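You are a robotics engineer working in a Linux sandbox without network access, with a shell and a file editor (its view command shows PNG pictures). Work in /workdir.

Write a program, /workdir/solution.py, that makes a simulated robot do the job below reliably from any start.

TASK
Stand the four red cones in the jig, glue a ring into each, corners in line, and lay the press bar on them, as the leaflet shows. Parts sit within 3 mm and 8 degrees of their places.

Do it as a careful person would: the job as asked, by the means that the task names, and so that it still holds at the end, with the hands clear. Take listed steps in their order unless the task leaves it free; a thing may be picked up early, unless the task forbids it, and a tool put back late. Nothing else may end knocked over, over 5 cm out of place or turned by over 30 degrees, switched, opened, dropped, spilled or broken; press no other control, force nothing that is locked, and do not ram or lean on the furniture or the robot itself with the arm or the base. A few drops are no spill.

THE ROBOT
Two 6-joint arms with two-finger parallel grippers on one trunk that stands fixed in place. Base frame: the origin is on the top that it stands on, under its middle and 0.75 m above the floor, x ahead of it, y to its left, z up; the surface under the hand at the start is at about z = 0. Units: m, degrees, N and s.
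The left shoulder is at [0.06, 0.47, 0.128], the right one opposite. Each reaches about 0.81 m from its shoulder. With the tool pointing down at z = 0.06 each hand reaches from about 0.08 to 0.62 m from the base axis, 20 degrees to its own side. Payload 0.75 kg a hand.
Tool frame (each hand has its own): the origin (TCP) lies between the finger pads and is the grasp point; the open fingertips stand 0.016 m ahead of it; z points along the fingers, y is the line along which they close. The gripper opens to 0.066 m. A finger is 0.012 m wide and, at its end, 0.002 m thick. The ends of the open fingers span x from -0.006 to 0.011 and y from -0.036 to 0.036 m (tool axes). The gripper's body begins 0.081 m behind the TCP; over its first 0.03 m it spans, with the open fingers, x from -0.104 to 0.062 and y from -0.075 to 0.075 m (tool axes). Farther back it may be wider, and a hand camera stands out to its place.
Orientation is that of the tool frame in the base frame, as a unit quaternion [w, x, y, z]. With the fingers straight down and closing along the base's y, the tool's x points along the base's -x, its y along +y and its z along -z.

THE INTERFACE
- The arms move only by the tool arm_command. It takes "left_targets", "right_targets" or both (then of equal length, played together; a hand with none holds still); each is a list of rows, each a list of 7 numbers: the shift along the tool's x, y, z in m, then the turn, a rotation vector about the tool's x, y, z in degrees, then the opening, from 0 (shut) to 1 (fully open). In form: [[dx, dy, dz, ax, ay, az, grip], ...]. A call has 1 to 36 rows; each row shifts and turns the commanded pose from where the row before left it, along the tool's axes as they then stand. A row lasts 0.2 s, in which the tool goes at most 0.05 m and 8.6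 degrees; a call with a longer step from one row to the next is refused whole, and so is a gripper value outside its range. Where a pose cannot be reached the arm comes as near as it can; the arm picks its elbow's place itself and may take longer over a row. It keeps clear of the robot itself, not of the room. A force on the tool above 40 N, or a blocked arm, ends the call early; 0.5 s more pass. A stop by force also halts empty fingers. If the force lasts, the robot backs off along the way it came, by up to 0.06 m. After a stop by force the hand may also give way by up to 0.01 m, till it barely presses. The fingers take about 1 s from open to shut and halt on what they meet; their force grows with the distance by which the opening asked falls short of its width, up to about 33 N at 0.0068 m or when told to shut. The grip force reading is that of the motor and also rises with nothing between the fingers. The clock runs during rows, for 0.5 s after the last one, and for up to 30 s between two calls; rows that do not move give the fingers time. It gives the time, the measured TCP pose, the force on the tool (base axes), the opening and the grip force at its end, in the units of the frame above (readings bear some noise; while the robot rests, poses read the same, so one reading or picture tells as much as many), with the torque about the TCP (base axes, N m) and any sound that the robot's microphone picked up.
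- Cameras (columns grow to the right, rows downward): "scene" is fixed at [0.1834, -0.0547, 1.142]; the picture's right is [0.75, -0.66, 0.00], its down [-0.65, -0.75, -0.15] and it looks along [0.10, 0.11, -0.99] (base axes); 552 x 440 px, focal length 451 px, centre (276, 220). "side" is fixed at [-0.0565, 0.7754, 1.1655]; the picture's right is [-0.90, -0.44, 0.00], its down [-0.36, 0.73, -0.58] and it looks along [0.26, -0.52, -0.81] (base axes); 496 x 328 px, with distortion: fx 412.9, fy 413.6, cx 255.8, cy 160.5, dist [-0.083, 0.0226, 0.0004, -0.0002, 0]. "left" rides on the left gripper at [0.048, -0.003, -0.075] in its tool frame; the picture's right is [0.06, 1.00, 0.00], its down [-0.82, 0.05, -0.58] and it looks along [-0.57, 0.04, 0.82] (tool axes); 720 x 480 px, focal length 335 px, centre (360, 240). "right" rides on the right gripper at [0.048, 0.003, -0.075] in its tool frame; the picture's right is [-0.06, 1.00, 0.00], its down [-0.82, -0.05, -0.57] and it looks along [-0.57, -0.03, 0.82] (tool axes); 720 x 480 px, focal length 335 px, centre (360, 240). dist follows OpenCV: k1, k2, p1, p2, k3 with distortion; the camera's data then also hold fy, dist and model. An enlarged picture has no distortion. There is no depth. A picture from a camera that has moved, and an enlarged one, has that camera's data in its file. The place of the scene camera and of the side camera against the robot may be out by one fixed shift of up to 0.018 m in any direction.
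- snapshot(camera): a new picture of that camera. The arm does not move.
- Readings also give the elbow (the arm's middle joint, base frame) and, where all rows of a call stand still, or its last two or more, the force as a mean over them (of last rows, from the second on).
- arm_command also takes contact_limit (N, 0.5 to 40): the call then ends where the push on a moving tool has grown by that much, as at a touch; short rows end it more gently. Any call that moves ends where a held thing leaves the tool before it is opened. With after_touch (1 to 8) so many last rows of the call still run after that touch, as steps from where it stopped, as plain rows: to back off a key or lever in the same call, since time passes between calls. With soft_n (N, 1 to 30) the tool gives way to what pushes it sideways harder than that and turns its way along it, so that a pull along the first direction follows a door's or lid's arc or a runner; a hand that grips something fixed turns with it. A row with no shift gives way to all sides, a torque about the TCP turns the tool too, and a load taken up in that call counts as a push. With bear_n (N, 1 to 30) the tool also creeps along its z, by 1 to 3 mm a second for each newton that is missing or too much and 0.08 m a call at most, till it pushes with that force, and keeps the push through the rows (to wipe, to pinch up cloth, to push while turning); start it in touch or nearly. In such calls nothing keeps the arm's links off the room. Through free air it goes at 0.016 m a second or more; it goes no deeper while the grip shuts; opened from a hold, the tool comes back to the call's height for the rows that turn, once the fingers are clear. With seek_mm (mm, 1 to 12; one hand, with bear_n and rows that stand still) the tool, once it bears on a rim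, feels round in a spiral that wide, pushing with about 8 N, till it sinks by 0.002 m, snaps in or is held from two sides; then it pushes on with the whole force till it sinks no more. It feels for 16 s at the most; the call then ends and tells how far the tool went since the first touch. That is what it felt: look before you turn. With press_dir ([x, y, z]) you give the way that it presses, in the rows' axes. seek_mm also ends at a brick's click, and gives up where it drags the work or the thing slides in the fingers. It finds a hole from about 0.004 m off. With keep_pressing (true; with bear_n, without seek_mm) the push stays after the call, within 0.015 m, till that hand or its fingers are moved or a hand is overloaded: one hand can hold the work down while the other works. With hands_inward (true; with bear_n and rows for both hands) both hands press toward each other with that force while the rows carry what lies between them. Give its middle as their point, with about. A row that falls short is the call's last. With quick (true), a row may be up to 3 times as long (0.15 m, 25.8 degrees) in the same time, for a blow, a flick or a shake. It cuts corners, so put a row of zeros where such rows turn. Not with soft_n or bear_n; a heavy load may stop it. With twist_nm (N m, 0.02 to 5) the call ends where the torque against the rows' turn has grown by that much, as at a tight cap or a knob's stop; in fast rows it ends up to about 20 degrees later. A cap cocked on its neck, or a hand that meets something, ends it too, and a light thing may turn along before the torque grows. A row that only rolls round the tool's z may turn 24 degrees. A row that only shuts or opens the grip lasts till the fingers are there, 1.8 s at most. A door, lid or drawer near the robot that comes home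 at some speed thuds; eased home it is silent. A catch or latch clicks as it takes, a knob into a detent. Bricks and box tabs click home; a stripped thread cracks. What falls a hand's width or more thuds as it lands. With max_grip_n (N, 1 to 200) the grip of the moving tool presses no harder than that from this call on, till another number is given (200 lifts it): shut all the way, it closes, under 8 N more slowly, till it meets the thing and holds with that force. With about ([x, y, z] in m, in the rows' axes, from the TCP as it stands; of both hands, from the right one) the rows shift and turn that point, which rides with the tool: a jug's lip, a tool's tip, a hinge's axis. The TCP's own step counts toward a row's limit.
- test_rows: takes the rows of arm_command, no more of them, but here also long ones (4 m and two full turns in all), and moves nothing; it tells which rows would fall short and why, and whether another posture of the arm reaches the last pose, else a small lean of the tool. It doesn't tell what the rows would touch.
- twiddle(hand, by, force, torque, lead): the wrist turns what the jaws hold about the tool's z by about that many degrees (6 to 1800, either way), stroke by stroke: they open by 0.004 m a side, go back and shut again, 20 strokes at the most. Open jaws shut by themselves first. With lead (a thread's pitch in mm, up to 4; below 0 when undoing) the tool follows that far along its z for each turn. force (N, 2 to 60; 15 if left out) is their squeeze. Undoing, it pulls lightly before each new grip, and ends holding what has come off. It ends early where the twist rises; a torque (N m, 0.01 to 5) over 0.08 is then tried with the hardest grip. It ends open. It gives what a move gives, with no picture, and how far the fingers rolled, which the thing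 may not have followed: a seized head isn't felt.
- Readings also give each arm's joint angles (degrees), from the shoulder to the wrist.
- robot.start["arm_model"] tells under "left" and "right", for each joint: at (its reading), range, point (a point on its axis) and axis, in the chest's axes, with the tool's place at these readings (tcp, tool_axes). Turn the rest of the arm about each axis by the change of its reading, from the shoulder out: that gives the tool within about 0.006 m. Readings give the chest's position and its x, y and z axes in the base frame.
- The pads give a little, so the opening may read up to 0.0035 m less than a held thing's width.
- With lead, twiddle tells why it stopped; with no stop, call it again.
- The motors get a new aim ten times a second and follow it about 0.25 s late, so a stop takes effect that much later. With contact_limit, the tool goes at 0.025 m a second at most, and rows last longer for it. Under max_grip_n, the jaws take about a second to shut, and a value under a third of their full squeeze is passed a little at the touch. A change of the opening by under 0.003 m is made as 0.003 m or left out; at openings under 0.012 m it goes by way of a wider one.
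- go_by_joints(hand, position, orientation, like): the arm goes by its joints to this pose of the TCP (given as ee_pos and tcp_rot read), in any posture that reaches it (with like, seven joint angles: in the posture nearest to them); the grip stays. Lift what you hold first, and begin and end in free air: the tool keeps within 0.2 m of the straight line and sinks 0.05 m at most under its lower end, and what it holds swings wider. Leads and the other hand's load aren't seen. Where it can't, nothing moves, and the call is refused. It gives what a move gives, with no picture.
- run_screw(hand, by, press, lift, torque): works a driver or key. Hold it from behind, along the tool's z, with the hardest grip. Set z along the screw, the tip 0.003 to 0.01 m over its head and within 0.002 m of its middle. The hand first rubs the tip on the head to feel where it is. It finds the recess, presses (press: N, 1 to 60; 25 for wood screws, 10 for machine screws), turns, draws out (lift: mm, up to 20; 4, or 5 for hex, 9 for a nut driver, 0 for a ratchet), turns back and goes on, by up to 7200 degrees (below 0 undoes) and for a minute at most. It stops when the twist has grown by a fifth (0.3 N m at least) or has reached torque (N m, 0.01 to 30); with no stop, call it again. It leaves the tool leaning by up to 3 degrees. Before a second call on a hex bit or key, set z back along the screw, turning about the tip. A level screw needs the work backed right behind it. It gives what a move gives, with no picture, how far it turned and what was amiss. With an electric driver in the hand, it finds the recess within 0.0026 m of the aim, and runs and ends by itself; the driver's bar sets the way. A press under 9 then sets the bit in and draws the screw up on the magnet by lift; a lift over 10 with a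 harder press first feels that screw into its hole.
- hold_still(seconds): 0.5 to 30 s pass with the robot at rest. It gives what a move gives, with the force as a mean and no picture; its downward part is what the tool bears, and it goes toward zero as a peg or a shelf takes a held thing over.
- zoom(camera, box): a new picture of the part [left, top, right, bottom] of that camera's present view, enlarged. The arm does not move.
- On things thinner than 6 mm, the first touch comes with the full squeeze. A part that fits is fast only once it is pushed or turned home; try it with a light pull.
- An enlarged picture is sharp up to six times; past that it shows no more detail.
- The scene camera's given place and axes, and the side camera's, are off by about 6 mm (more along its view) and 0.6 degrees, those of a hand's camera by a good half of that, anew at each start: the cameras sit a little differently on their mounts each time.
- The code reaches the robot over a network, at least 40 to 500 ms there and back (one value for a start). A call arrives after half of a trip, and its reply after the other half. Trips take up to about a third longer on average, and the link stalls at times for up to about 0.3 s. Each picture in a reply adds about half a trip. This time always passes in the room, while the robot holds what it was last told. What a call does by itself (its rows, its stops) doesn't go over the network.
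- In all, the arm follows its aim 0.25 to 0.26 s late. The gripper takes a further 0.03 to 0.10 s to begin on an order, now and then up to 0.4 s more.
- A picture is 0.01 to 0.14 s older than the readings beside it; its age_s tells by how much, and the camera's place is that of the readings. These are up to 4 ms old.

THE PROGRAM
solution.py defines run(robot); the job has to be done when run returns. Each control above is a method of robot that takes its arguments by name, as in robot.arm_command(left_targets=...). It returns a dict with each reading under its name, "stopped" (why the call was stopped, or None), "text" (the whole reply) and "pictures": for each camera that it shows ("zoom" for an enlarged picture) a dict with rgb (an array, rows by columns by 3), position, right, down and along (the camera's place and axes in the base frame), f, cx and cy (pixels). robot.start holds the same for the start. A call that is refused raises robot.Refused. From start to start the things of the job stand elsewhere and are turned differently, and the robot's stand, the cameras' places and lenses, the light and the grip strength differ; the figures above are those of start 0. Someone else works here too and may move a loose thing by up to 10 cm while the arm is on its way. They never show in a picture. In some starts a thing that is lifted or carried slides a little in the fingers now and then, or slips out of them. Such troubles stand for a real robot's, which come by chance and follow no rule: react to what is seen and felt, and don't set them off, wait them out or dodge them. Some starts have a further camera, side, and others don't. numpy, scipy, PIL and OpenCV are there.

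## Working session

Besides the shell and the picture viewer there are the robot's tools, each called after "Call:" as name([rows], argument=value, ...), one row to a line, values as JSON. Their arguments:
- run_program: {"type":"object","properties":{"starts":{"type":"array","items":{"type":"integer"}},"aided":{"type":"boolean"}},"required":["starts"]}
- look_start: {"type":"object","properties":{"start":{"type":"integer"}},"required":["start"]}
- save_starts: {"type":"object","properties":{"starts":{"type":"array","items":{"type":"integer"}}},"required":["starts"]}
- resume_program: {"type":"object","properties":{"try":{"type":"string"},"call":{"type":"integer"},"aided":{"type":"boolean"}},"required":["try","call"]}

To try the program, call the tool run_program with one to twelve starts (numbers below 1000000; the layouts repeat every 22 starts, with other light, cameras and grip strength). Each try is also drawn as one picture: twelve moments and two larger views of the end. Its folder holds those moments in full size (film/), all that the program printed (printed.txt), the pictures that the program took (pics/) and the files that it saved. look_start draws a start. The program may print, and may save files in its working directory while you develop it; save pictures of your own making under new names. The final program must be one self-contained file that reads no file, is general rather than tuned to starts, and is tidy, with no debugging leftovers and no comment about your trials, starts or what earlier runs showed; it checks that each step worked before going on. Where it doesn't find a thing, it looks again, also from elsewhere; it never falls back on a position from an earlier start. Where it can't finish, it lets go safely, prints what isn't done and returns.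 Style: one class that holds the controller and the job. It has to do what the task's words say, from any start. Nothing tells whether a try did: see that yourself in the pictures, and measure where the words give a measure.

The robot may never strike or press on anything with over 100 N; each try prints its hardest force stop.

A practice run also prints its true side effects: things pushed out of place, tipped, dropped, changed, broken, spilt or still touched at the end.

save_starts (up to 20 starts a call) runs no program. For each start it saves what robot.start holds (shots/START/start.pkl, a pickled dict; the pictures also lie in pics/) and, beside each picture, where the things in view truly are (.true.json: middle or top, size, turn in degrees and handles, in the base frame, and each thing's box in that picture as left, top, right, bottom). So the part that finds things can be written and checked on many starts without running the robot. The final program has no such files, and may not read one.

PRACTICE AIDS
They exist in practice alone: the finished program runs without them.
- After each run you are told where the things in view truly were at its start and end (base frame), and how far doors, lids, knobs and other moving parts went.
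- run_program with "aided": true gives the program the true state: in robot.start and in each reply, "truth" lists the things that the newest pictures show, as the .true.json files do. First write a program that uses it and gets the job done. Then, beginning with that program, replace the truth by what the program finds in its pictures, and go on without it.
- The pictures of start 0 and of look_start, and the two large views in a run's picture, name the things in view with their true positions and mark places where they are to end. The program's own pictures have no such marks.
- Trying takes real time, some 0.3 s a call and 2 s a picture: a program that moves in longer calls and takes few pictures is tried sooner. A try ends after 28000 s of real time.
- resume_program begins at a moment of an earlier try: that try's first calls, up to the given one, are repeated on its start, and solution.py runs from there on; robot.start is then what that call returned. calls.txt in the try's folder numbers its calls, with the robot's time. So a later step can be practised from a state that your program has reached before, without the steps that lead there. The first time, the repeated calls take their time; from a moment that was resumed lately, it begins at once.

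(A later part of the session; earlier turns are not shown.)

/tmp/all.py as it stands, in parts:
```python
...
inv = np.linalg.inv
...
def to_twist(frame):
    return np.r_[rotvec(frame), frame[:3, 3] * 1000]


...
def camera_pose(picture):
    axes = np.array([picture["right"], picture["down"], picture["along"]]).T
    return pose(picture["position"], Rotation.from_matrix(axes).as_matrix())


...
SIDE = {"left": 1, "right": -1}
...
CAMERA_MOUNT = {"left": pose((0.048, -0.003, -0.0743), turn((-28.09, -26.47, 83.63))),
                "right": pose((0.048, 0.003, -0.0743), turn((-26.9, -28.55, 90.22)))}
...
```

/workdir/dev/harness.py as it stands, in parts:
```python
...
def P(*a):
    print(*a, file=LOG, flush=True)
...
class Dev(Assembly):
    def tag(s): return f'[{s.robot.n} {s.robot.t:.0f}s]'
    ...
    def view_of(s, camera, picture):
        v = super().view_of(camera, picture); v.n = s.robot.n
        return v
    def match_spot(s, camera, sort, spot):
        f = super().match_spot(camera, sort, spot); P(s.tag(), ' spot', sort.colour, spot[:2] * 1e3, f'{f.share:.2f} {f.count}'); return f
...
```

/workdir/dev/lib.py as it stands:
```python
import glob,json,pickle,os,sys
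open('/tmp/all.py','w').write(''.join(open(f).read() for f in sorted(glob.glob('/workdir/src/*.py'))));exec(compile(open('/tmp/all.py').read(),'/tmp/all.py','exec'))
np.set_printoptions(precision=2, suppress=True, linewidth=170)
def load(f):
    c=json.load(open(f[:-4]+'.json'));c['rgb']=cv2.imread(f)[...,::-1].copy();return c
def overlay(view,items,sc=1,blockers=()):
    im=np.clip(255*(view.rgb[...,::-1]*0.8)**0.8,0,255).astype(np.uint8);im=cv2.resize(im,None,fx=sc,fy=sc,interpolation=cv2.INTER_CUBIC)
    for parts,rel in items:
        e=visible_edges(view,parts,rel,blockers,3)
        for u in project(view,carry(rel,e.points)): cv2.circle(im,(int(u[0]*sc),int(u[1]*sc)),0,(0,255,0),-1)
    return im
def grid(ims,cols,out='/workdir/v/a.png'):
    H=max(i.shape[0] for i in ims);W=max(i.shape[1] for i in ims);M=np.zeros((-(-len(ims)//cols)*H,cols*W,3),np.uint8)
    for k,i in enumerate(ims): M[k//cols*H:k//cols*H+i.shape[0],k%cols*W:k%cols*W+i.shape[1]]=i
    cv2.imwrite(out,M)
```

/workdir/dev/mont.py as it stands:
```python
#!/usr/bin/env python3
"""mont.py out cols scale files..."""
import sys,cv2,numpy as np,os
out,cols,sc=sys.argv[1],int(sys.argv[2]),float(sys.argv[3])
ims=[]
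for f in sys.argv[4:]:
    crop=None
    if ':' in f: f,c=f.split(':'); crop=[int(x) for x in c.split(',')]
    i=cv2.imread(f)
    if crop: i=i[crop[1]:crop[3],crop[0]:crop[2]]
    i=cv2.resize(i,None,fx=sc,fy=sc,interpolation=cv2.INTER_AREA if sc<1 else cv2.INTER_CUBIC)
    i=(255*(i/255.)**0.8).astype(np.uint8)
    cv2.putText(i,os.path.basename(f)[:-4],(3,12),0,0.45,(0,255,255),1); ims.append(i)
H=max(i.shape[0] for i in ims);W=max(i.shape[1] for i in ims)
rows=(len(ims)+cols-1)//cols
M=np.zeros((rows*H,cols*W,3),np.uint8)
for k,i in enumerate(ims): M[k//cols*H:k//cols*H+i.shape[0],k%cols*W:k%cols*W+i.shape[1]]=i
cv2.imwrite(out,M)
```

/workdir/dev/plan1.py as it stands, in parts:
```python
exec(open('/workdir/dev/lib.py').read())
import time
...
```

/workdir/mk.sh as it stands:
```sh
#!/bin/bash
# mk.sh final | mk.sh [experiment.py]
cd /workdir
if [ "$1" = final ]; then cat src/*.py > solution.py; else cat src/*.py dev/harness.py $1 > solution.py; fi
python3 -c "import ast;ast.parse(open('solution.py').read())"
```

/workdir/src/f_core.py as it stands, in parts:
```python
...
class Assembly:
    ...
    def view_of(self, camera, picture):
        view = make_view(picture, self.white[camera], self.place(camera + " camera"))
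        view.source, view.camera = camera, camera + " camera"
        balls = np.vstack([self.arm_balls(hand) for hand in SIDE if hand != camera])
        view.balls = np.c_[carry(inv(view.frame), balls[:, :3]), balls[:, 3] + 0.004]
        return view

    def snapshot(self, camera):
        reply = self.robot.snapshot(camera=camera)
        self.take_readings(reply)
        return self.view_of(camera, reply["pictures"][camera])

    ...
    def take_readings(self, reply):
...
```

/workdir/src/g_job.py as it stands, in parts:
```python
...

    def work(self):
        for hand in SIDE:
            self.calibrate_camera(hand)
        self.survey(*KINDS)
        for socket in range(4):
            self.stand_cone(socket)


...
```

```bash
cd /workdir; ls src dev/harness.py mk.sh dev/plan1.py; python3 - <<'E'
s=open('/workdir/dev/lib.py').read()
s=s.replace("for f in sorted(glob.glob('/workdir/src/[a-y]_*.py')): exec(compile(open(f).read(),f,'exec'))","open('/tmp/all.py','w').write(''.join(open(f).read() for f in sorted(glob.glob('/workdir/src/*.py'))));exec(compile(open('/tmp/all.py').read(),'/tmp/all.py','exec'))")
open('/workdir/dev/lib.py','w').write(s)
E
python3 dev/plan1.py 0 4 7 15 18 19
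```

```text
dev/harness.py
dev/plan1.py
mk.sh

src:
a_head.py
b_geom.py
c_models.py
d_vision.py
e_arm.py
f_core.py
g_job.py
0 [ 0.28 -0.02] []
   0 slant 58 pick [-10.  19. 105.  -3.  69. -12.] z 28 put [-58.  58.  42. -59.  61.  83.] head -120 cost 139 gap 12 t 0.1
   1 slant 71 pick [-28.  18. 106.  -0.  56. -22.] z 27 put [ -87.   51.   63.   74.   80. -113.] head 0 cost 98 gap 14 t 0.1
   2 slant 71 pick [-19.  -8. 142.  -0.  47. -15.] z 27 put [ -86.   34.   97.   78.   75. -129.] head 0 cost 90 gap 14 t 0.1
   3 slant 58 pick [-34.   7. 124. -10.  60. -33.] z 28 put [ -82.   16.  120.   71.   63. -129.] head 0 cost 89 gap 14 t 0.1
4 [ 0.28 -0.02] []
   0 slant 58 pick [-10.  19. 105.  -3.  69. -12.] z 28 put [-58.  58.  42. -59.  61.  83.] head -120 cost 139 gap 12 t 0.1
   1 slant 71 pick [-28.  18. 106.  -0.  56. -22.] z 27 put [ -87.   51.   63.   74.   80. -113.] head 0 cost 98 gap 14 t 0.1
   2 slant 71 pick [-19.  -8. 142.  -0.  47. -15.] z 27 put [ -86.   34.   97.   78.   75. -129.] head 0 cost 90 gap 14 t 0.1
   3 slant 58 pick [-34.   7. 124. -10.  60. -33.] z 28 put [ -82.   16.  120.   71.   63. -129.] head 0 cost 89 gap 14 t 0.1
7 [ 0.23 -0.02] []
   0 slant 58 pick [-12.  12. 116.  -4.  64. -13.] z 28 put [-62.  51.  56. -62.  54.  88.] head -120 cost 98 gap 12 t 0.1
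   1 slant 58 pick [-29.  18. 107.  -6.  67. -20.] z 28 put [-56.  34.  88. -72.  53. 108.] head -120 cost 90 gap 12 t 0.1
   2 slant 58 pick [-20.  -8. 143.  -4.  58. -13.] z 28 put [-48.  22. 110. -75.  57. 122.] head -120 cost 92 gap 12 t 0.1
   3 slant 58 pick [-40.   1. 132. -11.  57. -38.] z 28 put [ -90.   15.  121.   66.   68. -132.] head 0 cost 90 gap 14 t 0.1
15 [0.23 0.03] []
   0 slant 58 pick [ -4.  11. 118.  -2.  64.  -6.] z 28 put [-60.  41.  74. -68.  53.  99.] head -120 cost 92 gap 12 t 0.1
   1 slant 58 pick [-22.  15. 112.  -4.  66. -14.] z 28 put [-53.  27. 100. -74.  54. 115.] head -120 cost 91 gap 12 t 0.2
   2 slant 71 pick [ -8. -20. 153.  -0.  48.  -4.] z 27 put [ -93.   28.  110.   75.   78. -137.] head 0 cost 92 gap 14 t 0.1
   3 slant 58 pick [-31.  -4. 138.  -9.  57. -30.] z 28 put [ -90.    8.  132.   68.   66. -136.] head 0 cost 91 gap 14 t 0.2
18 [ 0.18 -0.07] []
   0 slant 58 pick [-22.   7. 124.  -6.  61. -22.] z 28 put [-86.  47.  63.  57.  27. -69.] head -60 cost 98 gap 12 t 0.1
   1 slant 58 pick [-39.  16. 110.  -8.  65. -29.] z 28 put [-65.  37.  82. -72.  47. 102.] head -120 cost 92 gap 12 t 0.1
   2 slant 58 pick [-37. -12. 146.  -9.  57. -28.] z 28 put [-58.  23. 107. -79.  49. 118.] head -120 cost 94 gap 12 t 0.1
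   3 slant 58 pick [-54.   1. 132. -14.  55. -50.] z 28 put [ -98.   23.  108.   61.   75. -129.] head 0 cost 94 gap 12 t 0.1
19 [ 0.28 -0.02] []
   0 slant 58 pick [-10.  19. 105.  -3.  69. -12.] z 28 put [-58.  58.  42. -59.  61.  83.] head -120 cost 139 gap 12 t 0.1
   1 slant 71 pick [-28.  18. 106.  -0.  56. -22.] z 27 put [ -87.   51.   63.   74.   80. -113.] head 0 cost 98 gap 14 t 0.1
   2 slant 71 pick [-19.  -8. 142.  -0.  47. -15.] z 27 put [ -86.   34.   97.   78.   75. -129.] head 0 cost 90 gap 14 t 0.1
   3 slant 58 pick [-34.   7. 124. -10.  60. -33.] z 28 put [ -82.   16.  120.   71.   63. -129.] head 0 cost 90 gap 14 t 0.2
```

Call:
run_program(starts=[4], aided=true)

```text
start 4: the program ran to its end; ended at 1 s after 1 calls; force stops 0; side effects: none; picture: runs/009_start4/film.png
truly, at the start (base frame, m): red cone middle [0.27, 0.284, 0.018], turned 95.0 degrees; cream ring middle [0.13, -0.001, 0.008], turned -94.0 degrees; red cone middle [0.27, 0.396, 0.018], turned 86.0 degrees; cream ring middle [0.151, -0.349, 0.008], turned 12.0 degrees; red cone middle [0.4, 0.286, 0.018], turned 84.0 degrees; cream ring middle [0.25, -0.361, 0.008], turned 41.0 degrees; red cone middle [0.4, 0.394, 0.018], turned 93.0 degrees; cream ring middle [0.337, -0.492, 0.008], turned 22.0 degrees; press bar middle [0.412, -0.024, 0.024], turned -96.0 degrees; gel glue bottle middle [0.447, -0.332, 0.054], turned -122.0 degrees
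truly, at the end (base frame, m): red cone middle [0.27, 0.284, 0.018], turned 95.0 degrees; cream ring middle [0.13, -0.001, 0.008], turned -94.0 degrees; red cone middle [0.27, 0.396, 0.018], turned 86.0 degrees; cream ring middle [0.151, -0.349, 0.008], turned 12.0 degrees; red cone middle [0.4, 0.286, 0.018], turned 84.0 degrees; cream ring middle [0.25, -0.361, 0.008], turned 41.0 degrees; red cone middle [0.4, 0.394, 0.018], turned 93.0 degrees; cream ring middle [0.337, -0.492, 0.008], turned 22.0 degrees; press bar middle [0.412, -0.024, 0.024], turned -96.0 degrees; gel glue bottle middle [0.447, -0.332, 0.054], turned -122.0 degrees
calibrate_camera(hand)
    ~~~~~~~~~~~~~~~~~~~~~^^^^^^
  File "solution.py", line 876, in calibrate_camera
    view = self.snapshot(hand)
  File "solution.py", line 776, in snapshot
    self.take_readings(reply)
    ~~~~~~~~~~~~~~~~~~^^^^^^^
  File "solution.py", line 980, in take_readings
    w, x, y, z = reply[hand + "_tcp_rot"]
                 ~~~~~^^^^^^^^^^^^^^^^^^^
KeyError: 'left_tcp_rot'
```

```bash
cd /workdir; python3 - <<'E'
s=open('/workdir/src/f_core.py').read()
s=s.replace('''        reply = self.robot.snapshot(camera=camera)
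        self.take_readings(reply)
        return self.view_of(camera, reply["pictures"][camera])''','''        return self.view_of(camera, self.robot.snapshot(camera=camera)["pictures"][camera])''')
open('/workdir/src/f_core.py','w').write(s)
s=open('/workdir/src/g_job.py').read()
s=s.replace('''    def work(self):
''','''    def work(self):
        self.take_readings(self.robot.hold_still(seconds=0.5))
''')
open('/workdir/src/g_job.py','w').write(s)
s=open('/workdir/dev/harness.py').read()
s=s.replace('''v.n = s.robot.n
''','''v.n = s.robot.n
        if camera in SIDE: P(s.tag(), ' creep', to_twist(inv(s.arms[camera].tool) @ camera_pose(picture) @ inv(CAMERA_MOUNT[camera])))
''')
open('/workdir/dev/harness.py','w').write(s)
E
./mk.sh
```

```text
(no output)
```

Call:
run_program(starts=[4], aided=true)

```text
start 4: the program ran to its end; ended at 151 s after 96 calls; force stops 1, the hardest at 48 N; side effects: none; picture: runs/010_start4/film.png
truly, at the start (base frame, m): red cone middle [0.27, 0.284, 0.018], turned 95.0 degrees; cream ring middle [0.13, -0.001, 0.008], turned -94.0 degrees; red cone middle [0.27, 0.396, 0.018], turned 86.0 degrees; cream ring middle [0.151, -0.349, 0.008], turned 12.0 degrees; red cone middle [0.4, 0.286, 0.018], turned 84.0 degrees; cream ring middle [0.25, -0.361, 0.008], turned 41.0 degrees; red cone middle [0.4, 0.394, 0.018], turned 93.0 degrees; cream ring middle [0.337, -0.492, 0.008], turned 22.0 degrees; press bar middle [0.412, -0.024, 0.024], turned -96.0 degrees; gel glue bottle middle [0.447, -0.332, 0.054], turned -122.0 degrees
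truly, at the end (base frame, m): red cone middle [0.27, 0.284, 0.018], turned 95.0 degrees; cream ring middle [0.13, -0.001, 0.008], turned -94.0 degrees; red cone middle [0.321, 0.082, 0.052], turned 153.0 degrees; cream ring middle [0.151, -0.349, 0.008], turned 12.0 degrees; red cone middle [0.355, 0.0, 0.018], turned 11.0 degrees; cream ring middle [0.25, -0.361, 0.008], turned 41.0 degrees; red cone middle [0.283, -0.18, 0.067], turned -30.0 degrees; cream ring middle [0.337, -0.492, 0.008], turned 22.0 degrees; press bar middle [0.412, -0.024, 0.024], turned -96.0 degrees; leaflet middle [0.628, 0.013, 0.133], turned -89.0 degrees; gel glue bottle middle [0.447, -0.332, 0.054], turned -122.0 degrees
 self.send(hand, rows[first:first + 36])
    ~~~~~~~~~^^^^^^^^^^^^^^^^^^^^^^^^^^^^^^
  File "solution.py", line 998, in send
    raise RuntimeError(f"the {hand} arm was stopped: {reply['stopped']}")
RuntimeError: the left arm was stopped: stopped in row 11 (left hand): the force on the tool passed its limit at 48 N (the readings are from after the stop); the commanded pose is now the measured one
```

```bash
cd /workdir; cut -c1-250 runs/010_start4/log.txt | grep -v creep | head -120; grep creep runs/010_start4/log.txt | head -12
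```

```text
[2 1s]  fit left  left sh 0.93 n 179 odd 3 d [ 0.2  0.  -0.2  3.2 -0.5  1.3] local  
[3 1s]  fit right right sh 0.87 n 179 odd 1 d [ 0.  -0.  -0.   2.5 -0.6 -1.7] local  
[3 1s] == survey ['jig', 'cone', 'bar', 'ring', 'bottle']
[3 1s]  route 16 gap 60 cpu 0.0
   TEXT ["left joints allow a turn about the tool's z of: [170.0, -170.0]"]
[4 5s] l q [  0. -22.  82.  -0. 112.   0.] dq [35.2 -4.5  3.3  0.  -7.6 35.2] e [ 0.4   0.08  0.12 -0.44  0.12  0.32] flip [0 0 0 0 0 0] mm [-0.2  0.2 -1. ] w 65.9
[4 5s]  route 5 gap 60 cpu 0.0
   TEXT ["right joints allow a turn about the tool's z of: [170.0, -170.0]"]
[5 7s] r q [ -0. -22.  82.   0. 112.  -0.] dq [-0.  -2.7 -9.3  0.1  3.1 -0.2] e [-0.09 -0.16  0.46  0.17  0.02 -0.47] flip [0 0 0 0 0 0] mm [-1.2  0.2 -1.7] w 65.9
[7 7s]  spot blue [286. 128.] 0.45 126
[8 7s]  spot blue [ 282. -172.] 0.60 168
[9 7s]  spot blue [286. -72.] 0.90 245
[9 7s]  fit scene jig sh 0.90 n 245 odd 0 d [ 0.1  0.2  0.  -0.  -0.   5. ] local  
[10 7s]  spot red [430. 404.] 0.93 143
[11 7s]  spot red [426. 288.] 0.95 165
[12 7s]  spot red [294. 404.] 0.86 152
[13 7s]  spot red [294. 292.] 0.94 169
[13 7s]  fit scene cone 1 sh 0.95 n 165 odd 1 d [-0.   0.  -0.3  4.6 -1.1 -2.8] local  truth err [14.39 13.9  -0.3 ] yaw 84.0 tilt 71
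[13 7s]  fit scene cone 2 sh 0.94 n 169 odd 1 d [ 0.1  0.2 -0.1  1.8 -1.1 -1.4] local  truth err [15.86 16.39 -0.28] yaw 95.0 tilt 71
[13 7s]  fit scene cone 3 sh 0.93 n 143 odd 0 d [ 0.1 -0.   0.1  0.1 -0.2 -0.2] local  truth err [18.04 16.27 -0.28] yaw 93.0 tilt 71
[13 7s]  fit scene cone 4 sh 0.86 n 152 odd 1 d [ 0.1  0.2  0.1  0.  -0.2  0.1] local  truth err [18.32 15.25 -0.25] yaw 86.0 tilt 71
[14 7s]  spot slate [414.  -4.] 0.86 197
[14 7s]  fit scene bar sh 0.86 n 197 odd 0 d [-0.  -0.  -0.   1.4  0.1  1.2] local  truth err [13.75 11.11  0.02] yaw -96.0 tilt 0
[15 7s]  spot cream [ 338. -484.] 0.90 52
[16 7s]  spot cream [ 254. -356.] 0.93 56
[17 7s]  spot cream [ 150. -340.] 0.93 56
[18 7s]  spot cream [134.   8.] 0.97 58
[18 7s]  fit scene ring 1 sh 0.97 n 58 odd 0 d [-0.   0.   0.2  0.2 -0.2  0.4] local  truth err [12.54 13.53  0.01] yaw -94.0 tilt 0
[18 7s]  fit scene ring 2 sh 0.93 n 56 odd 0 d [-0.   0.  -0.3  0.2 -0.7  0.5] local  truth err [10.16 14.16  0.  ] yaw 41.0 tilt 0
[18 7s]  fit scene ring 3 sh 0.93 n 56 odd 0 d [-0.   0.   0.2 -0.1 -0.2  0.4] local  truth err [ 9.4  15.83  0.  ] yaw 12.0 tilt 0
[18 7s]  fit scene ring 4 sh 0.90 n 52 odd 0 d [-0.  -0.  -0.4  0.6 -0.7  0.5] local  truth err [ 8.52 15.63  0.  ] yaw 22.0 tilt 0
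[19 7s]  spot yellow [ 454. -332.] 0.78 65
[19 7s]  fit scene bottle sh 0.78 n 65 odd 0 d [ 0.  -0.   1.6 -0.5  0.4 -0.1] local  truth err [ 9.71 12.26 -0.  ] yaw -122.0 tilt 0
[19 7s] CHECKPOINT 019_survey call 19
   offsets {'left': array([-0.,  0.,  0.,  0., -0.,  0.]), 'right': array([-0.,  0., -0.,  0., -0.,  0.])}
[19 7s] == stand_cone [0]
[19 7s] == pick ['left', 'cone 3', 15]
[19 7s]  route 18 gap 21 cpu 0.0
   TEXT ["left joints allow a turn about the tool's z of: [180.0, -160.0]"]
[20 22s] l q [ -8.  19.  90.  -2.  84. -10.] dq [ -7.8  40.9   7.7  -1.7 -27.8  -9.6] e [-0.46  0.01  0.15  0.11 -0.09 -0.41] flip [-1  1  0  0  0 -1] mm [-0.9 -2.7 -0.8] w 65.9
[21 22s]  fit left  cone 3 sh 0.78 n 151 odd 10 d [  4.6  -0.5  -5.   -3.8 -10.3 -19.8] local  truth err [-2.26 16.89 -0.32] yaw 93.0 tilt 71
   TEXT ["left joints allow a turn about the tool's z of: [170.0, -170.0]"]
[22 25s] l q [ -8.  17. 102.  -3.  74.  -9.] dq [ -0.3  -2.   12.2  -2.  -11.1   6.8] e [ 0.13  0.63 -0.15 -0.09 -0.03 -0.  ] flip [ 0 -1  0  0  0  1] mm [ 0.3  0.5 -3.5] w 65.9
[23 26s] l q [ -8.  17. 102.  -2.  74.  -9.] dq [-0.1 -0.6  0.1  0.1  0.  -0. ] e [ 0.1   0.16  0.    0.12 -0.15  0.35] flip [0 0 0 1 0 0] mm [ 0.5  1.  -1.2] w 65.9
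[24 26s]  fit left  cone 3 sh 0.81 n 201 odd 46 d [ 0.8 -0.2  1.3  1.  -6.3 -0.2] local  truth err [-1.84  8.29 -0.76] yaw 93.0 tilt 71
   TEXT ["left joints allow a turn about the tool's z of: [180.0, -170.0]"]
[25 28s] l q [-10.  18. 106.  -2.  68. -11.] dq [-2.   2.1  3.6  1.  -5.8 -2.2] e [ 0.13 -0.49 -0.02  0.12 -0.08 -0.01] flip [ 0  1  0  0  0 -1] mm [1.4 1.  3. ] w 65.9
[26 30s] l q [-10.  19. 106.  -2.  69. -11.] dq [-0.1  0.5  0.  -0.1  0.1  0. ] e [-0.06  0.12  0.18  0.01  0.49 -0.13] flip [ 0  0  0 -1  1  0] mm [-3.   0.2 -1. ] w 65.9
[27 31s] l q [-10.  19. 105.  -2.  68. -11.] dq [ 0.1 -0.1 -0.2 -0.  -0.5  0.1] e [-0.11  0.17 -0.29 -0.09 -0.38 -0.25] flip [ 0 -1 -1  0 -1  1] mm [ 2.6 -1.4 -0.3] w 65.9
[28 32s] l q [-10.  19. 105.  -2.  69. -10.] dq [ 0.1 -0.2  0.3  0.1  0.4  0.2] e [-0.14 -0.01 -0.14  0.11  0.61  0.3 ] flip [1 0 1 1 1 0] mm [-1.3 -0.3  1. ] w 65.9
[29 33s] l q [-10.  19. 106.  -2.  68. -11.] dq [ 0.1  0.   0.1 -0.1 -0.6 -0.3] e [ 0.08 -0.09  0.29 -0.19 -0.6   0.01] flip [ 0  0  0 -1 -1 -1] mm [ 0.3 -0.1 -0.9] w 65.9
[30 33s]  fit left  cone 3 sh 0.80 n 289 odd 37 d [ 0.5 -0.2  1.7 -1.1 -2.6  0.5] local  truth err [-1.22  5.31 -0.09] yaw 93.0 tilt 71
   TEXT ["left joints allow a turn about the tool's z of: [180.0, -160.0]"]
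[31 35s] l q [-11.  19. 104.  -1.  70. -13.] dq [-1.3  0.2 -0.7  1.7  1.  -2.2] e [ 0.04 -0.06 -0.72  0.14  0.84 -0.07] flip [-1  1 -1  1  1  0] mm [1.9 0.3 3.6] w 65.9
[32 36s] l q [-11.  19. 106.  -1.  68. -13.] dq [-0.   0.1  0.7 -0.1 -0.8  0.1] e [-0.03 -0.09  0.62 -0.05 -0.96 -0.01] flip [ 0  0  1 -1 -1  1] mm [-0.6 -0.2 -2.4] w 65.9
[33 38s] l q [-11.  19. 105.  -1.  69. -13.] dq [ 0.   0.1 -0.6  0.   1.   0. ] e [-0.22 -0.1  -0.04 -0.16  0.26 -0.06] flip [ 0  0 -1  0  1  0] mm [-0.9 -1.8  1. ] w 65.9
[34 39s] l q [-11.  19. 105.  -1.  69. -12.] dq [ 0.2  0.1  0.   0.2 -0.3  0.1] e [ 0.05  0.14 -0.46  0.2   0.15  0.04] flip [ 1  0  0  1 -1  0] mm [2.3 0.5 0.9] w 65.9
[35 40s] l q [-11.  19. 106.  -1.  68. -12.] dq [-0.  -0.1  0.5 -0.2 -0.2 -0. ] e [ 0.07  0.    0.59 -0.01 -0.32  0.06] flip [ 0 -1  1 -1  0  0] mm [-2.6  0.9 -2.4] w 65.9
[36 40s]  fit left  cone 3 sh 0.87 n 342 odd 4 d [-0.  -0.1  0.2 -0.2  0.   0.6] local  truth err [-0.69  5.16  0.  ] yaw 93.0 tilt 71
[37 42s] l q [-11.  19. 105.  -1.  69. -13.] dq [-0.2  0.  -0.7  0.2  0.4 -0.4] e [ 0.05 -0.23 -0.12 -0.13  0.42 -0.34] flip [-1  0 -1  1  1 -1] mm [-0.3 -0.1  2.2] w 65.9
[38 43s] l q [-11.  19. 105.  -1.  68. -12.] dq [-0.1  0.2  0.1  0.1 -0.4  0.3] e [-0.   -0.19  0.47  0.25 -0.49  0.24] flip [ 0  1  1  0 -1  1] mm [-0.8  0.9 -0.8] w 65.9
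[39 44s] l q [-11.  19. 104.  -1.  69. -13.] dq [ 0.   0.2 -0.5 -0.2  0.5 -0.2] e [-0.04  0.18 -0.66 -0.26  0.64 -0.15] flip [ 0  0 -1 -1  1 -1] mm [ 1.4 -1.4  1.7] w 65.9
[40 45s] l q [-11.  19. 105.  -1.  69. -13.] dq [ 0.  -0.2  0.7  0.3 -0.6  0.2] e [-0.12  0.15 -0.11  0.19 -0.05  0.14] flip [ 0 -1  1  1 -1  1] mm [ 0.5 -0.2 -0.6] w 65.9
[41 45s]  fit left  cone 3 sh 0.87 n 326 odd 4 d [ 0.  -0.1  0.1 -0.5 -0.1  0.2] local  truth err [-0.63  5.37  0.1 ] yaw 93.0 tilt 71
[42 48s] grip left 0 {'max_grip_n': 15} 0.055 13.5
[43 50s] l q [-11.  17. 103.  -1.  74. -12.] dq [ 0. -3. -2.  0.  5. -0.] e [-0.01  0.42 -0.15 -0.15  0.06  0.14] flip [ 0  0 -1  0  1  0] mm [ 0.  -0.6 -2. ] w 55.0
[44 50s]  fit left  cone 3 sh 0.94 n 286 odd 1 d [ 0.2 -0.7  0.5 -0.6  0.6 -0.3] local [  -0.8 -122.7   -0.2  -30.9    0.3  -15.2] truth err [-0.91  5.51  0.14] yaw 92.0 tilt 72
[44 50s]  route 44 gap 23 cpu 0.0
   TEXT ["left joints allow a turn about the tool's z of: [100.0, -250.0]"]
   TEXT ["left joints allow a turn about the tool's z of: [90.0, -250.0]"]
[46 60s] l q [-59.  54.  35. -53.  67.  73.] dq [-47.5  37.1 -67.9 -53.   -6.2  85.9] e [-0.   -0.03 -0.01  1.1  -0.26 -0.93] flip [ 0  1  0 -1 -1  0] mm [ 2.5  0.5 -2.2] w 55.0
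[47 60s]  MISS left camera jig
[47 60s]  fit left  cone 3 sh 0.99 n 298 odd 0 d [ 0.   0.1 -0.1  0.1 -0.  -0. ] local [  -0.7 -122.6   -0.3  -30.9    0.3  -15.1] truth err [-3.98 -1.17 -8.66] yaw -30.0 tilt 1
   TEXT ["left joints allow a turn about the tool's z of: [90.0, -260.0]"]
[48 63s] l q [-59.  55.  41. -56.  63.  80.] dq [-0.   1.   6.8 -4.  -4.1  7.8] e [ 0.03  0.24 -0.53  0.26  0.32 -0.28] flip [0 0 1 0 0 0] mm [ 0.4 -0.  -0.1] w 55.0
[49 63s]  fit left  jig sh 0.86 n 89 odd 13 d [ 0.7 -1.2  0.   8.9 -5.1 -5.4] local  
[49 63s]  fit left  cone 3 sh 0.99 n 295 odd 0 d [ 0.   0.1 -0.1  0.1 -0.  -0. ] local [  -0.7 -122.6   -0.1  -31.1    0.2  -14.9] truth err [-9.   -3.16 -1.55] yaw -31.0 tilt 2
   TEXT ["left joints allow a turn about the tool's z of: [80.0, -260.0]"]
[50 66s] l q [-59.  59.  38. -57.  62.  81.] dq [-0.1  4.5 -3.   0.6 -1.2  1.3] e [-0.09  0.32 -0.77 -0.36  0.19  0.1 ] flip [ 0  0 -1  1  0  0] mm [-1.2 -1.8  2.2] w 55.0
[51 68s] l q [-59.  59.  40. -58.  61.  81.] dq [ 0.1 -0.3  0.8  0.4 -0.2 -0.1] e [-0.25 -0.32  1.15 -0.64 -1.11  0.07] flip [ 1 -1  1  0  0 -1] mm [-1.8 -1.5 -1.7] w 53.9
[52 69s] l q [-59.  59.  38. -56.  63.  81.] dq [ 0.2  0.3 -1.1  0.6  1.1 -0.1] e [-0.05 -0.04 -0.58  0.72  0.89 -0.32] flip [ 0  1 -1  0  1  0] mm [-1.3  1.2  2.1] w 53.8
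[53 70s] l q [-59.  59.  39. -58.  62.  82.] dq [ 0.   0.   0.6 -0.7 -0.9  0.3] e [-0.    0.05  0.64 -1.26 -0.46  0.92] flip [ 0  0  1 -1 -1  1] mm [-1.1 -0.9 -1.4] w 53.1
   TEXT ["left joints allow a turn about the tool's z of: [90.0, -260.0]"]
[54 72s] l q [-59.  59.  38. -56.  62.  81.] dq [ 0.  -0.1 -0.6  1.3  0.5 -0.9] e [-0.15 -0.   -0.18  0.69  0.14 -0.51] flip [ 0  0 -1  1  1 -1] mm [-1.   0.1 -0.6] w 53.0
[55 73s] grip left 0.066 {} 0.0659 0.0
   TEXT ["left joints allow a turn about the tool's z of: [80.0, -260.0]"]
[56 76s] l q [-54.  50.  50. -58.  65.  86.] dq [ 4.5 -9.2 11.4 -1.4  2.5  4.7] e [-0.11  0.2   1.13 -0.59 -0.52  0.87] flip [ 0 -1  1 -1  0  1] mm [-2.2  0.4 -7.7] w 65.9
[57 76s]  fit left  jig sh 0.70 n 147 odd 4 d [ 0.5 -0.2 -0.  -0.  -0.8  0.1] local  
[57 76s]  fit left  cone 3 sh 0.98 n 130 odd 3 d [ 0.2 -0.4  0.3  3.2  0.8 -1.8] local [  -0.3   -0.5 -119.8   -1.3 -151.4  116.2] truth err [-8.82 -2.96 -0.74] yaw -30.0 tilt 0
[57 76s] CHECKPOINT 057_stand_cone call 57
   offsets {'left': array([ 0.18, -0.51,  0.02, -1.26,  0.93, -5.58]), 'right': array([-0.,  0., -0.,  0., -0.,  0.])}
[57 76s] == stand_cone [1]
[57 76s] == pick ['left', 'cone 1', 15]
[57 76s]  route 49 gap 21 cpu 0.0
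   TEXT ["left joints allow a turn about the tool's z of: [190.0, -160.0]"]
[58 82s] l q [-28.  10. 101.  -1.  69. -21.] dq [  26.   -39.3   50.2   57.8    4.  -107.5] e [ 0.1  -1.1   0.04 -0.55 -0.27 -0.16] flip [ 0  1  0  1 -1 -1] mm [ 0.5 -1.5  7.3] w 65.9
[59 82s]  fit left  cone 1 sh 0.88 n 177 odd 6 d [-0.3 -0.2  0.2 -0.1 -1.7  2.3] local  truth err [-4.47  0.2  -0.3 ] yaw 84.0 tilt 71
   TEXT ["left joints allow a turn about the tool's z of: [190.0, -150.0]"]
[60 85s] l q [-28.  14. 105.  -0.  61. -21.] dq [-0.4  4.7  3.5  0.8 -7.2 -0.6] e [ 0.27 -0.24  0.33 -0.12 -0.45  0.46] flip [-1  0  0  0  0  0] mm [0.6 1.4 0.1] w 65.9
[61 85s]  fit left  cone 1 sh 0.89 n 251 odd 7 d [ 0.1 -0.2  0.4 -1.  -1.   0.2] local  truth err [-4.65 -1.13 -0.25] yaw 84.0 tilt 71
[62 88s] l q [-29.  17. 107.   0.  56. -23.] dq [-0.6  3.3  1.9  0.6 -4.9 -1.1] e [-0.11  0.05 -0.05  0.06 -0.01 -0.27] flip [0 0 0 0 0 0] mm [-0.  -0.7 -0.1] w 65.9
[63 88s]  fit left  cone 1 sh 0.92 n 342 odd 6 d [ 0.  -0.3  0.2 -0.9 -0.5 -0.1] local  truth err [-4.65 -1.76 -0.22] yaw 84.0 tilt 71
[64 90s] grip left 0 {'max_grip_n': 15} 0.0538 13.4
[65 92s] l q [-29.  15. 104.   0.  62. -23.] dq [ 0.  -3.  -2.1 -0.   5.1  0. ] e [ 0.01  0.41 -0.66 -0.09  0.51 -0.02] flip [ 0 -1 -1  0  1  0] mm [ 1.4 -1.   0.2] w 53.8
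[66 92s]  fit left  cone 1 sh 0.99 n 295 odd 0 d [-0.1 -0.6  0.5 -0.4 -0.2 -0.4] local [  -0.3 -110.2   -0.   -35.3    0.4   -9.8] truth err [-4.63 -2.18 -0.14] yaw 84.0 tilt 72
[66 92s]  route 38 gap 17 cpu 0.0
   TEXT ["left joints allow a turn about the tool's z of: [270.0, -80.0]"]
[67 99s] l q [ -87.   48.   55.   71.   83. -100.] dq [-58.8  32.1 -48.6  70.6  21.4 -77.9] e [ 0.24  0.37 -0.01  0.11 -0.18  0.47] flip [0 1 0 0 0 0] mm [ 2.4  0.  -3.4] w 53.8
[68 99s]  fit left  cone 1 sh 1.00 n 297 odd 0 d [ 0.1  0.   0.   0.1 -0.   0.1] local [  -0.3 -110.1    0.   -35.4    0.4   -9.8] truth err [-8.57 -4.02  1.49] yaw 90.0 tilt 2
   TEXT ["left joints allow a turn about the tool's z of: [270.0, -70.0]"]
[69 102s] l q [ -87.   50.   59.   72.   81. -106.] dq [-0.2  2.4  3.6  0.7 -2.2 -6.6] e [ 0.11  0.09  0.13 -0.11  0.05  0.35] flip [ 0  0  1  0 -1  0] mm [ 0.9  1.1 -1.8] w 53.8
[70 102s]  fit left  jig sh 0.88 n 211 odd 4 d [-0.6 -0.4 -0.2  0.1 -2.2  0.9] local  
[70 102s]  fit left  cone 1 sh 0.96 n 261 odd 0 d [-0.  0.  0.  0.  0.  0.] local [  -0.4 -110.1    0.1  -35.4    0.4   -9.7] truth err [-8.18 -3.18  0.21] yaw 90.0 tilt 2
   TEXT ["left joints allow a turn about the tool's z of: [280.0, -70.0]"]
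[71 104s] l q [ -88.   52.   60.   73.   80. -110.] dq [-0.3  2.1  0.9  1.1 -1.2 -4. ] e [-0.08 -0.38  0.03  0.04 -0.08 -0.25] flip [0 0 0 0 0 0] mm [-0.8 -0.8  3.6] w 53.8
[72 106s] l q [ -88.   52.   60.   73.   80. -110.] dq [ 0.1  0.4 -0.  -0.1  0.1  0.3] e [-0.04 -0.21  0.51  0.43 -0.06  0.03] flip [1 0 0 0 1 1] mm [0.  0.6 0.7] w 53.8
[73 107s] grip left 0.066 {} 0.0658 0.1
[74 109s] l q [ -93.   51.   60.   70.   86. -110.] dq [-5.9 -1.8 -0.5 -2.2  5.9  0.5] e [ 0.07  0.71 -0.23 -0.3  -0.16 -0.22] flip [-1 -1 -1 -1  0  0] mm [ 0.2 -0.3 -6.7] w 65.8
[75 109s]  fit left  jig sh 0.75 n 252 odd 1 d [-0.1 -0.1  0.  -0.2  0.1 -0.3] local  
[75 109s]  fit left  cone 1 sh 0.97 n 151 odd 2 d [-0.4  0.2  0.5  2.4 -0.5 -1.6] local [ -0.   -0.2   0.2   2.3 -50.3 117.3] truth err [-6.49 -3.86  0.75] yaw 90.0 tilt 0
[2 1s]  creep [-0.02 -0.04 -0.06  0.65  0.07 -0.38]
[3 1s]  creep [-0.04 -0.03  0.03 -0.23 -0.3  -0.17]
[21 22s]  creep [-0.07 -0.03 -0.01  0.54  0.    0.36]
[24 26s]  creep [-0.08 -0.13  0.01  0.47 -0.04 -0.85]
[30 33s]  creep [ 0.03 -0.12 -0.12  0.96 -0.11 -0.36]
[36 40s]  creep [-0.01 -0.14  0.02  1.2   0.01 -0.43]
[41 45s]  creep [ 0.01 -0.06 -0.07  0.73  0.18  0.32]
[44 50s]  creep [-0.03 -0.05  0.01  0.65  0.03 -0.73]
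[47 60s]  creep [-0.14  0.07  0.07 -0.28  0.12  0.34]
[49 63s]  creep [-0.05  0.07  0.02 -0.48 -0.48  0.34]
[57 76s]  creep [ 0.01  0.1   0.02  0.12 -0.37  0.26]
[59 82s]  creep [-0.09 -0.07 -0.01  0.35  0.04 -0.05]
```

View /workdir/runs/010_start4/film.png

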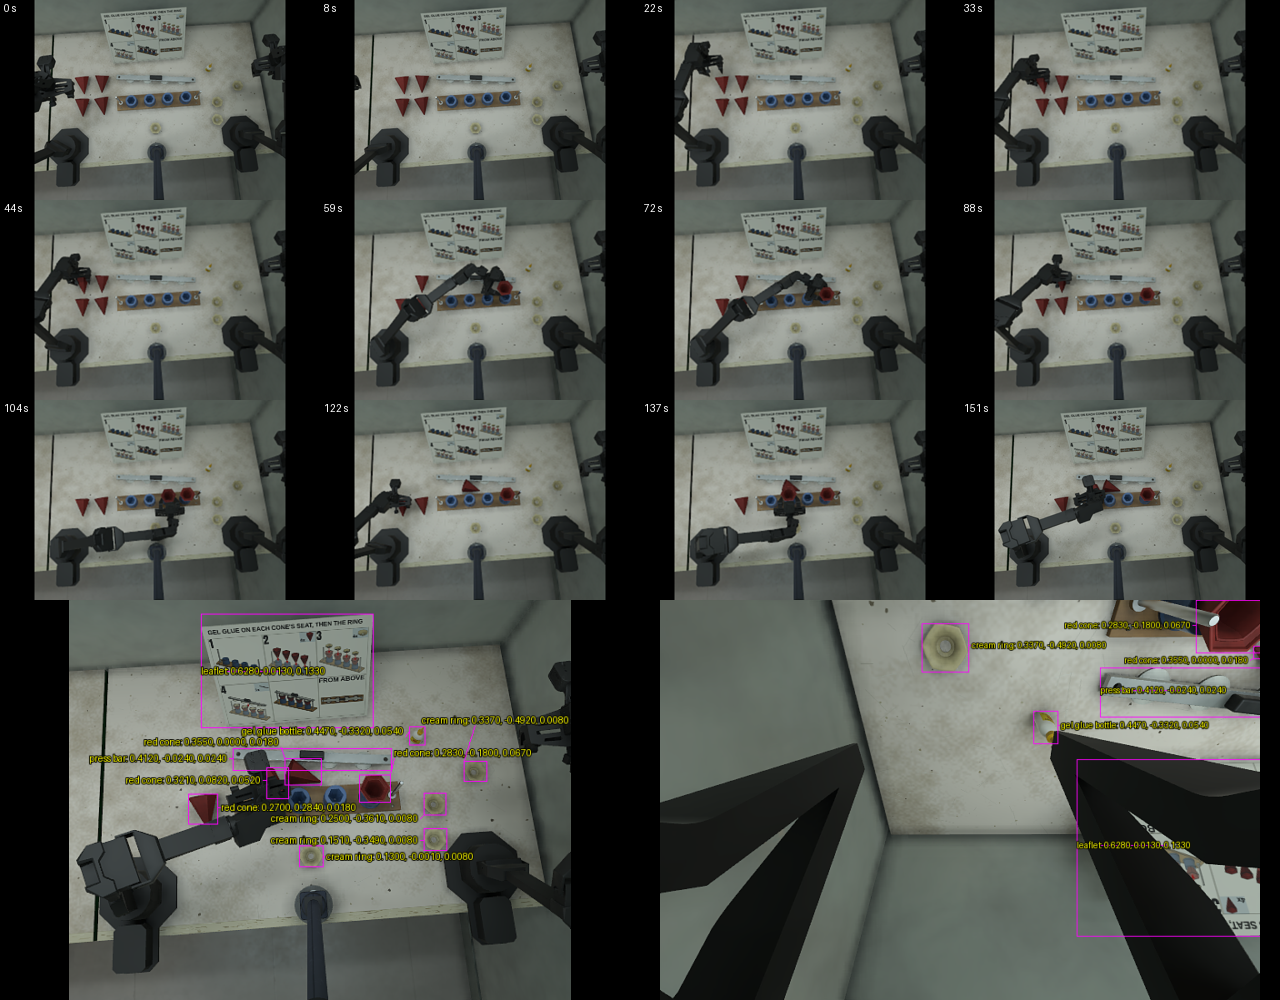

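```bash
cd /workdir; cut -c1-230 runs/010_start4/log.txt | grep -v -e creep -e TEXT | sed -n '/^\[75 /,$p' | head -50; ls runs/010_start4/film runs/010_start4/*.jpg | tr '\n' ' '; python3 dev/mont.py v/a.png 3 0.7 runs/010_start4/o0{21,24,30,47,49,57,68,70,75}_left.jpg
```

```text
[75 109s]  fit left  jig sh 0.75 n 252 odd 1 d [-0.1 -0.1  0.  -0.2  0.1 -0.3] local  
[75 109s]  fit left  cone 1 sh 0.97 n 151 odd 2 d [-0.4  0.2  0.5  2.4 -0.5 -1.6] local [ -0.   -0.2   0.2   2.3 -50.3 117.3] truth err [-6.49 -3.86  0.75] yaw 90.0 tilt 0
[75 109s] CHECKPOINT 075_stand_cone call 75
   offsets {'left': array([ 0.2 , -0.45,  0.15, -2.12,  0.99, -4.77]), 'right': array([-0.,  0., -0.,  0., -0.,  0.])}
[75 109s] == stand_cone [2]
[75 109s] == pick ['left', 'cone 4', 15]
[75 109s]  route 49 gap -28 cpu 0.0
[76 116s] l q [-20. -20. 134.  -0.  65. -15.] dq [ 74.2 -70.1  74.7 -70.5 -20.9  94.4] e [-0.32 -1.08 -0.35 -0.34  0.13 -0.38] flip [ 1  1  1  0 -1  0] mm [ 1.  -2.9  6. ] w 65.8
[77 116s]  fit left  cone 4 sh 0.95 n 189 odd 4 d [ 0.1 -0.1  0.1  1.1 -0.9  1.3] local  truth err [-4.87 -1.34 -0.29] yaw 86.0 tilt 71
[78 119s] l q [-20. -14. 139.  -0.  55. -15.] dq [  0.1   6.5   5.2   0.4 -10.4   0.3] e [ 0.   -0.38  0.07 -0.07  0.16  0.26] flip [0 0 0 1 0 0] mm [-0.6  0.   1.3] w 65.8
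[79 119s]  fit left  cone 4 sh 0.94 n 263 odd 4 d [ 0.1 -0.   0.1 -0.5 -0.7  0.5] local  truth err [-5.02 -1.64 -0.25] yaw 86.0 tilt 71
[80 121s] l q [-19.  -9. 142.   0.  47. -15.] dq [-0.2  5.3  2.8  0.2 -7.9 -0.6] e [ 0.31 -0.05  0.28  0.   -0.27  0.15] flip [-1  0  0  0  0 -1] mm [-0.5  1.5 -0.9] w 65.8
[81 122s] l q [-20.  -8. 142.   0.  47. -16.] dq [-0.3  0.  -0.3 -0.   0.3 -0.1] e [-0.23  0.47 -0.65  0.13  0.66 -0.57] flip [ 0  0 -1  0  1  0] mm [ 1.2 -1.   0.6] w 65.8
[82 124s] l q [-20.  -9. 143.  -0.  46. -15.] dq [ 0.2 -0.5  0.7 -0.1 -0.7  0.6] e [-0.16 -0.46  0.44 -0.18 -0.77  0.05] flip [ 1 -1  1 -1 -1  1] mm [-0.  -1.2  0.2] w 65.8
[83 125s] l q [-20.  -9. 142.   0.  47. -15.] dq [ 0.2  0.5 -0.4  0.2  0.8 -0. ] e [ 0.02  0.   -0.09  0.23  0.32  0.42] flip [ 0  1 -1  1  1  0] mm [-0.2  0.8  0.3] w 65.8
[84 125s]  fit left  cone 4 sh 0.98 n 363 odd 1 d [ 0.  -0.1  0.1 -0.2 -0.1 -0.2] local  truth err [-5.07 -1.7  -0.25] yaw 86.0 tilt 71
[85 128s] grip left 0 {'max_grip_n': 15} 0.0542 13.0
[86 129s] l q [-19. -13. 139.   0.  55. -15.] dq [ 0.  -4.6 -2.7 -0.   7.4  0. ] e [ 0.   -0.22 -0.01 -0.11 -0.11  0.06] flip [ 0 -1  0  0  0  0] mm [ 0.6 -0.5  0.9] w 54.2
[87 129s]  fit left  cone 4 sh 0.99 n 291 odd 1 d [ 0.1 -0.5  0.4 -0.2  1.4  0.6] local [  -0.7 -110.    -0.   -34.9    0.4   -7.7] truth err [-4.72 -1.96 -0.38] yaw 86.0 tilt 71
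[87 129s]  route 57 gap 21 cpu 0.1
[88 137s] l q [ -87.   28.   92.   74.   77. -117.] dq [ -67.8   40.3  -47.3   73.9   23.1 -101.6] e [-0.02  0.54  0.32  0.02 -0.31 -0.49] flip [-1  1  0  0 -1 -1] mm [-0.4 -0.1 -6.3] w 54.2
[89 137s]  fit left  cone 4 sh 0.97 n 287 odd 0 d [ 0.1 -0.  -0.   0.  -0.   0.1] local [  -0.7 -110.1    0.   -35.     0.4   -7.7] truth err [-7.72 -3.32  0.56] yaw 90.0 tilt 1
[90 140s] l q [ -87.   32.   94.   76.   76. -123.] dq [ 0.   3.9  2.   1.5 -1.7 -6.3] e [-0.03 -0.08  0.24  0.    0.3   0.21] flip [0 0 1 0 0 0] mm [-0.1  1.7  0.1] w 54.2
[91 140s]  fit left  jig sh 0.94 n 174 odd 0 d [-0.1 -0.1  0.  -0.1 -0.5  0.5] local  
[91 140s]  fit left  cone 4 sh 0.96 n 270 odd 0 d [0. 0. 0. 0. 0. 0.] local [  -0.7 -110.1    0.1  -35.     0.4   -7.7] truth err [-7.38 -3.57  0.19] yaw 90.0 tilt 1
[92 143s] l q [ -87.   35.   95.   77.   75. -127.] dq [-0.   3.1  0.3  1.  -1.1 -3.9] e [ 0.07  0.06 -0.13  0.1  -0.05 -0.06] flip [0 0 0 0 0 0] mm [ 0.7 -0.6  0.3] w 54.2
[93 144s] grip left 0.066 {} 0.0659 0.1
[94 147s] l q [ -94.   33.   94.   72.   81. -126.] dq [-7.2 -2.5 -0.3 -4.7  6.1  1.1] e [-0.02  0.34 -0.39 -0.2   0.65  0.04] flip [ 0 -1 -1 -1  1  1] mm [ 0.   0.6 -0.3] w 65.9
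[95 147s]  fit left  jig sh 0.78 n 270 odd 0 d [ 0.  -0.1  0.   0.   0.  -0.1] local  
[95 147s]  fit left  cone 4 sh 0.90 n 138 odd 2 d [ 0.1 -0.  -0.3  2.1  0.9 -1.1] local [ -0.1  -0.   -0.4   2.9  50.4 117.2] truth err [-5.73 -3.45  0.61] yaw 90.0 tilt 0
[95 147s] CHECKPOINT 095_stand_cone call 95
   offsets {'left': array([ 0.18, -0.48,  0.2 , -2.17,  0.98, -4.71]), 'right': array([-0.,  0., -0.,  0., -0.,  0.])}
[95 147s] == stand_cone [3]
[95 147s] == pick ['left', 'cone 2', 15]
[95 147s]  route 50 gap -31 cpu 0.1
   STOP stopped in row 11 (left hand): the force on the tool passed its limit at 48 N (the readings are from after the stop); the commanded pose is now the measured one | time_s: 150.8 / left_ee_pos: [0.3035, 0.1314, 0.1465] / lef
[96 151s] !! TROUBLE in pick the left arm was stopped: stopped in row 11 (left hand): the force on the tool passed its limit at 48 N (the readings are from after the stop); the commanded pose is now the measured one
[96 151s] !! TROUBLE in stand_cone the left arm was stopped: stopped in row 11 (left hand): the force on the tool passed its limit at 48 N (the readings are from after the stop); the commanded pose is now the measured one
Traceback (most recent call last):
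  File "solution.py", line 1268, in run
    try: main(job)
         ~~~~^^^^^
  File "solution.py", line 1271, in main
    def main(job): job.work()
                   ~~~~~~~~^^
  File "solution.py", line 1185, in work
    self.stand_cone(socket)
    ~~~~~~~~~~~~~~~^^^^^^^^
  File "solution.py", line 1260, in f
    try: r = getattr(Assembly, _n)(s, *a, **k)
runs/010_start4/o021_left.jpg runs/010_start4/o024_left.jpg runs/010_start4/o030_left.jpg runs/010_start4/o036_left.jpg runs/010_start4/o041_left.jpg runs/010_start4/o044_left.jpg runs/010_start4/o047_left.jpg runs/010_start4/o049_left.jpg runs/010_start4/o057_left.jpg runs/010_start4/o059_left.jpg runs/010_start4/o061_left.jpg runs/010_start4/o063_left.jpg runs/010_start4/o066_left.jpg runs/010_start4/o068_left.jpg runs/010_start4/o070_left.jpg runs/010_start4/o075_left.jpg runs/010_start4/o077_left.jpg runs/010_start4/o079_left.jpg runs/010_start4/o084_left.jpg runs/010_start4/o087_left.jpg runs/010_start4/o089_left.jpg runs/010_start4/o091_left.jpg runs/010_start4/o095_left.jpg  runs/010_start4/film: 00_0s.png 01_8s.png 02_22s.png 03_33s.png 04_44s.png 05_59s.png 06_72s.png 07_88s.png 08_104s.png 09_122s.png 10_137s.png 11_151s.png 
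```

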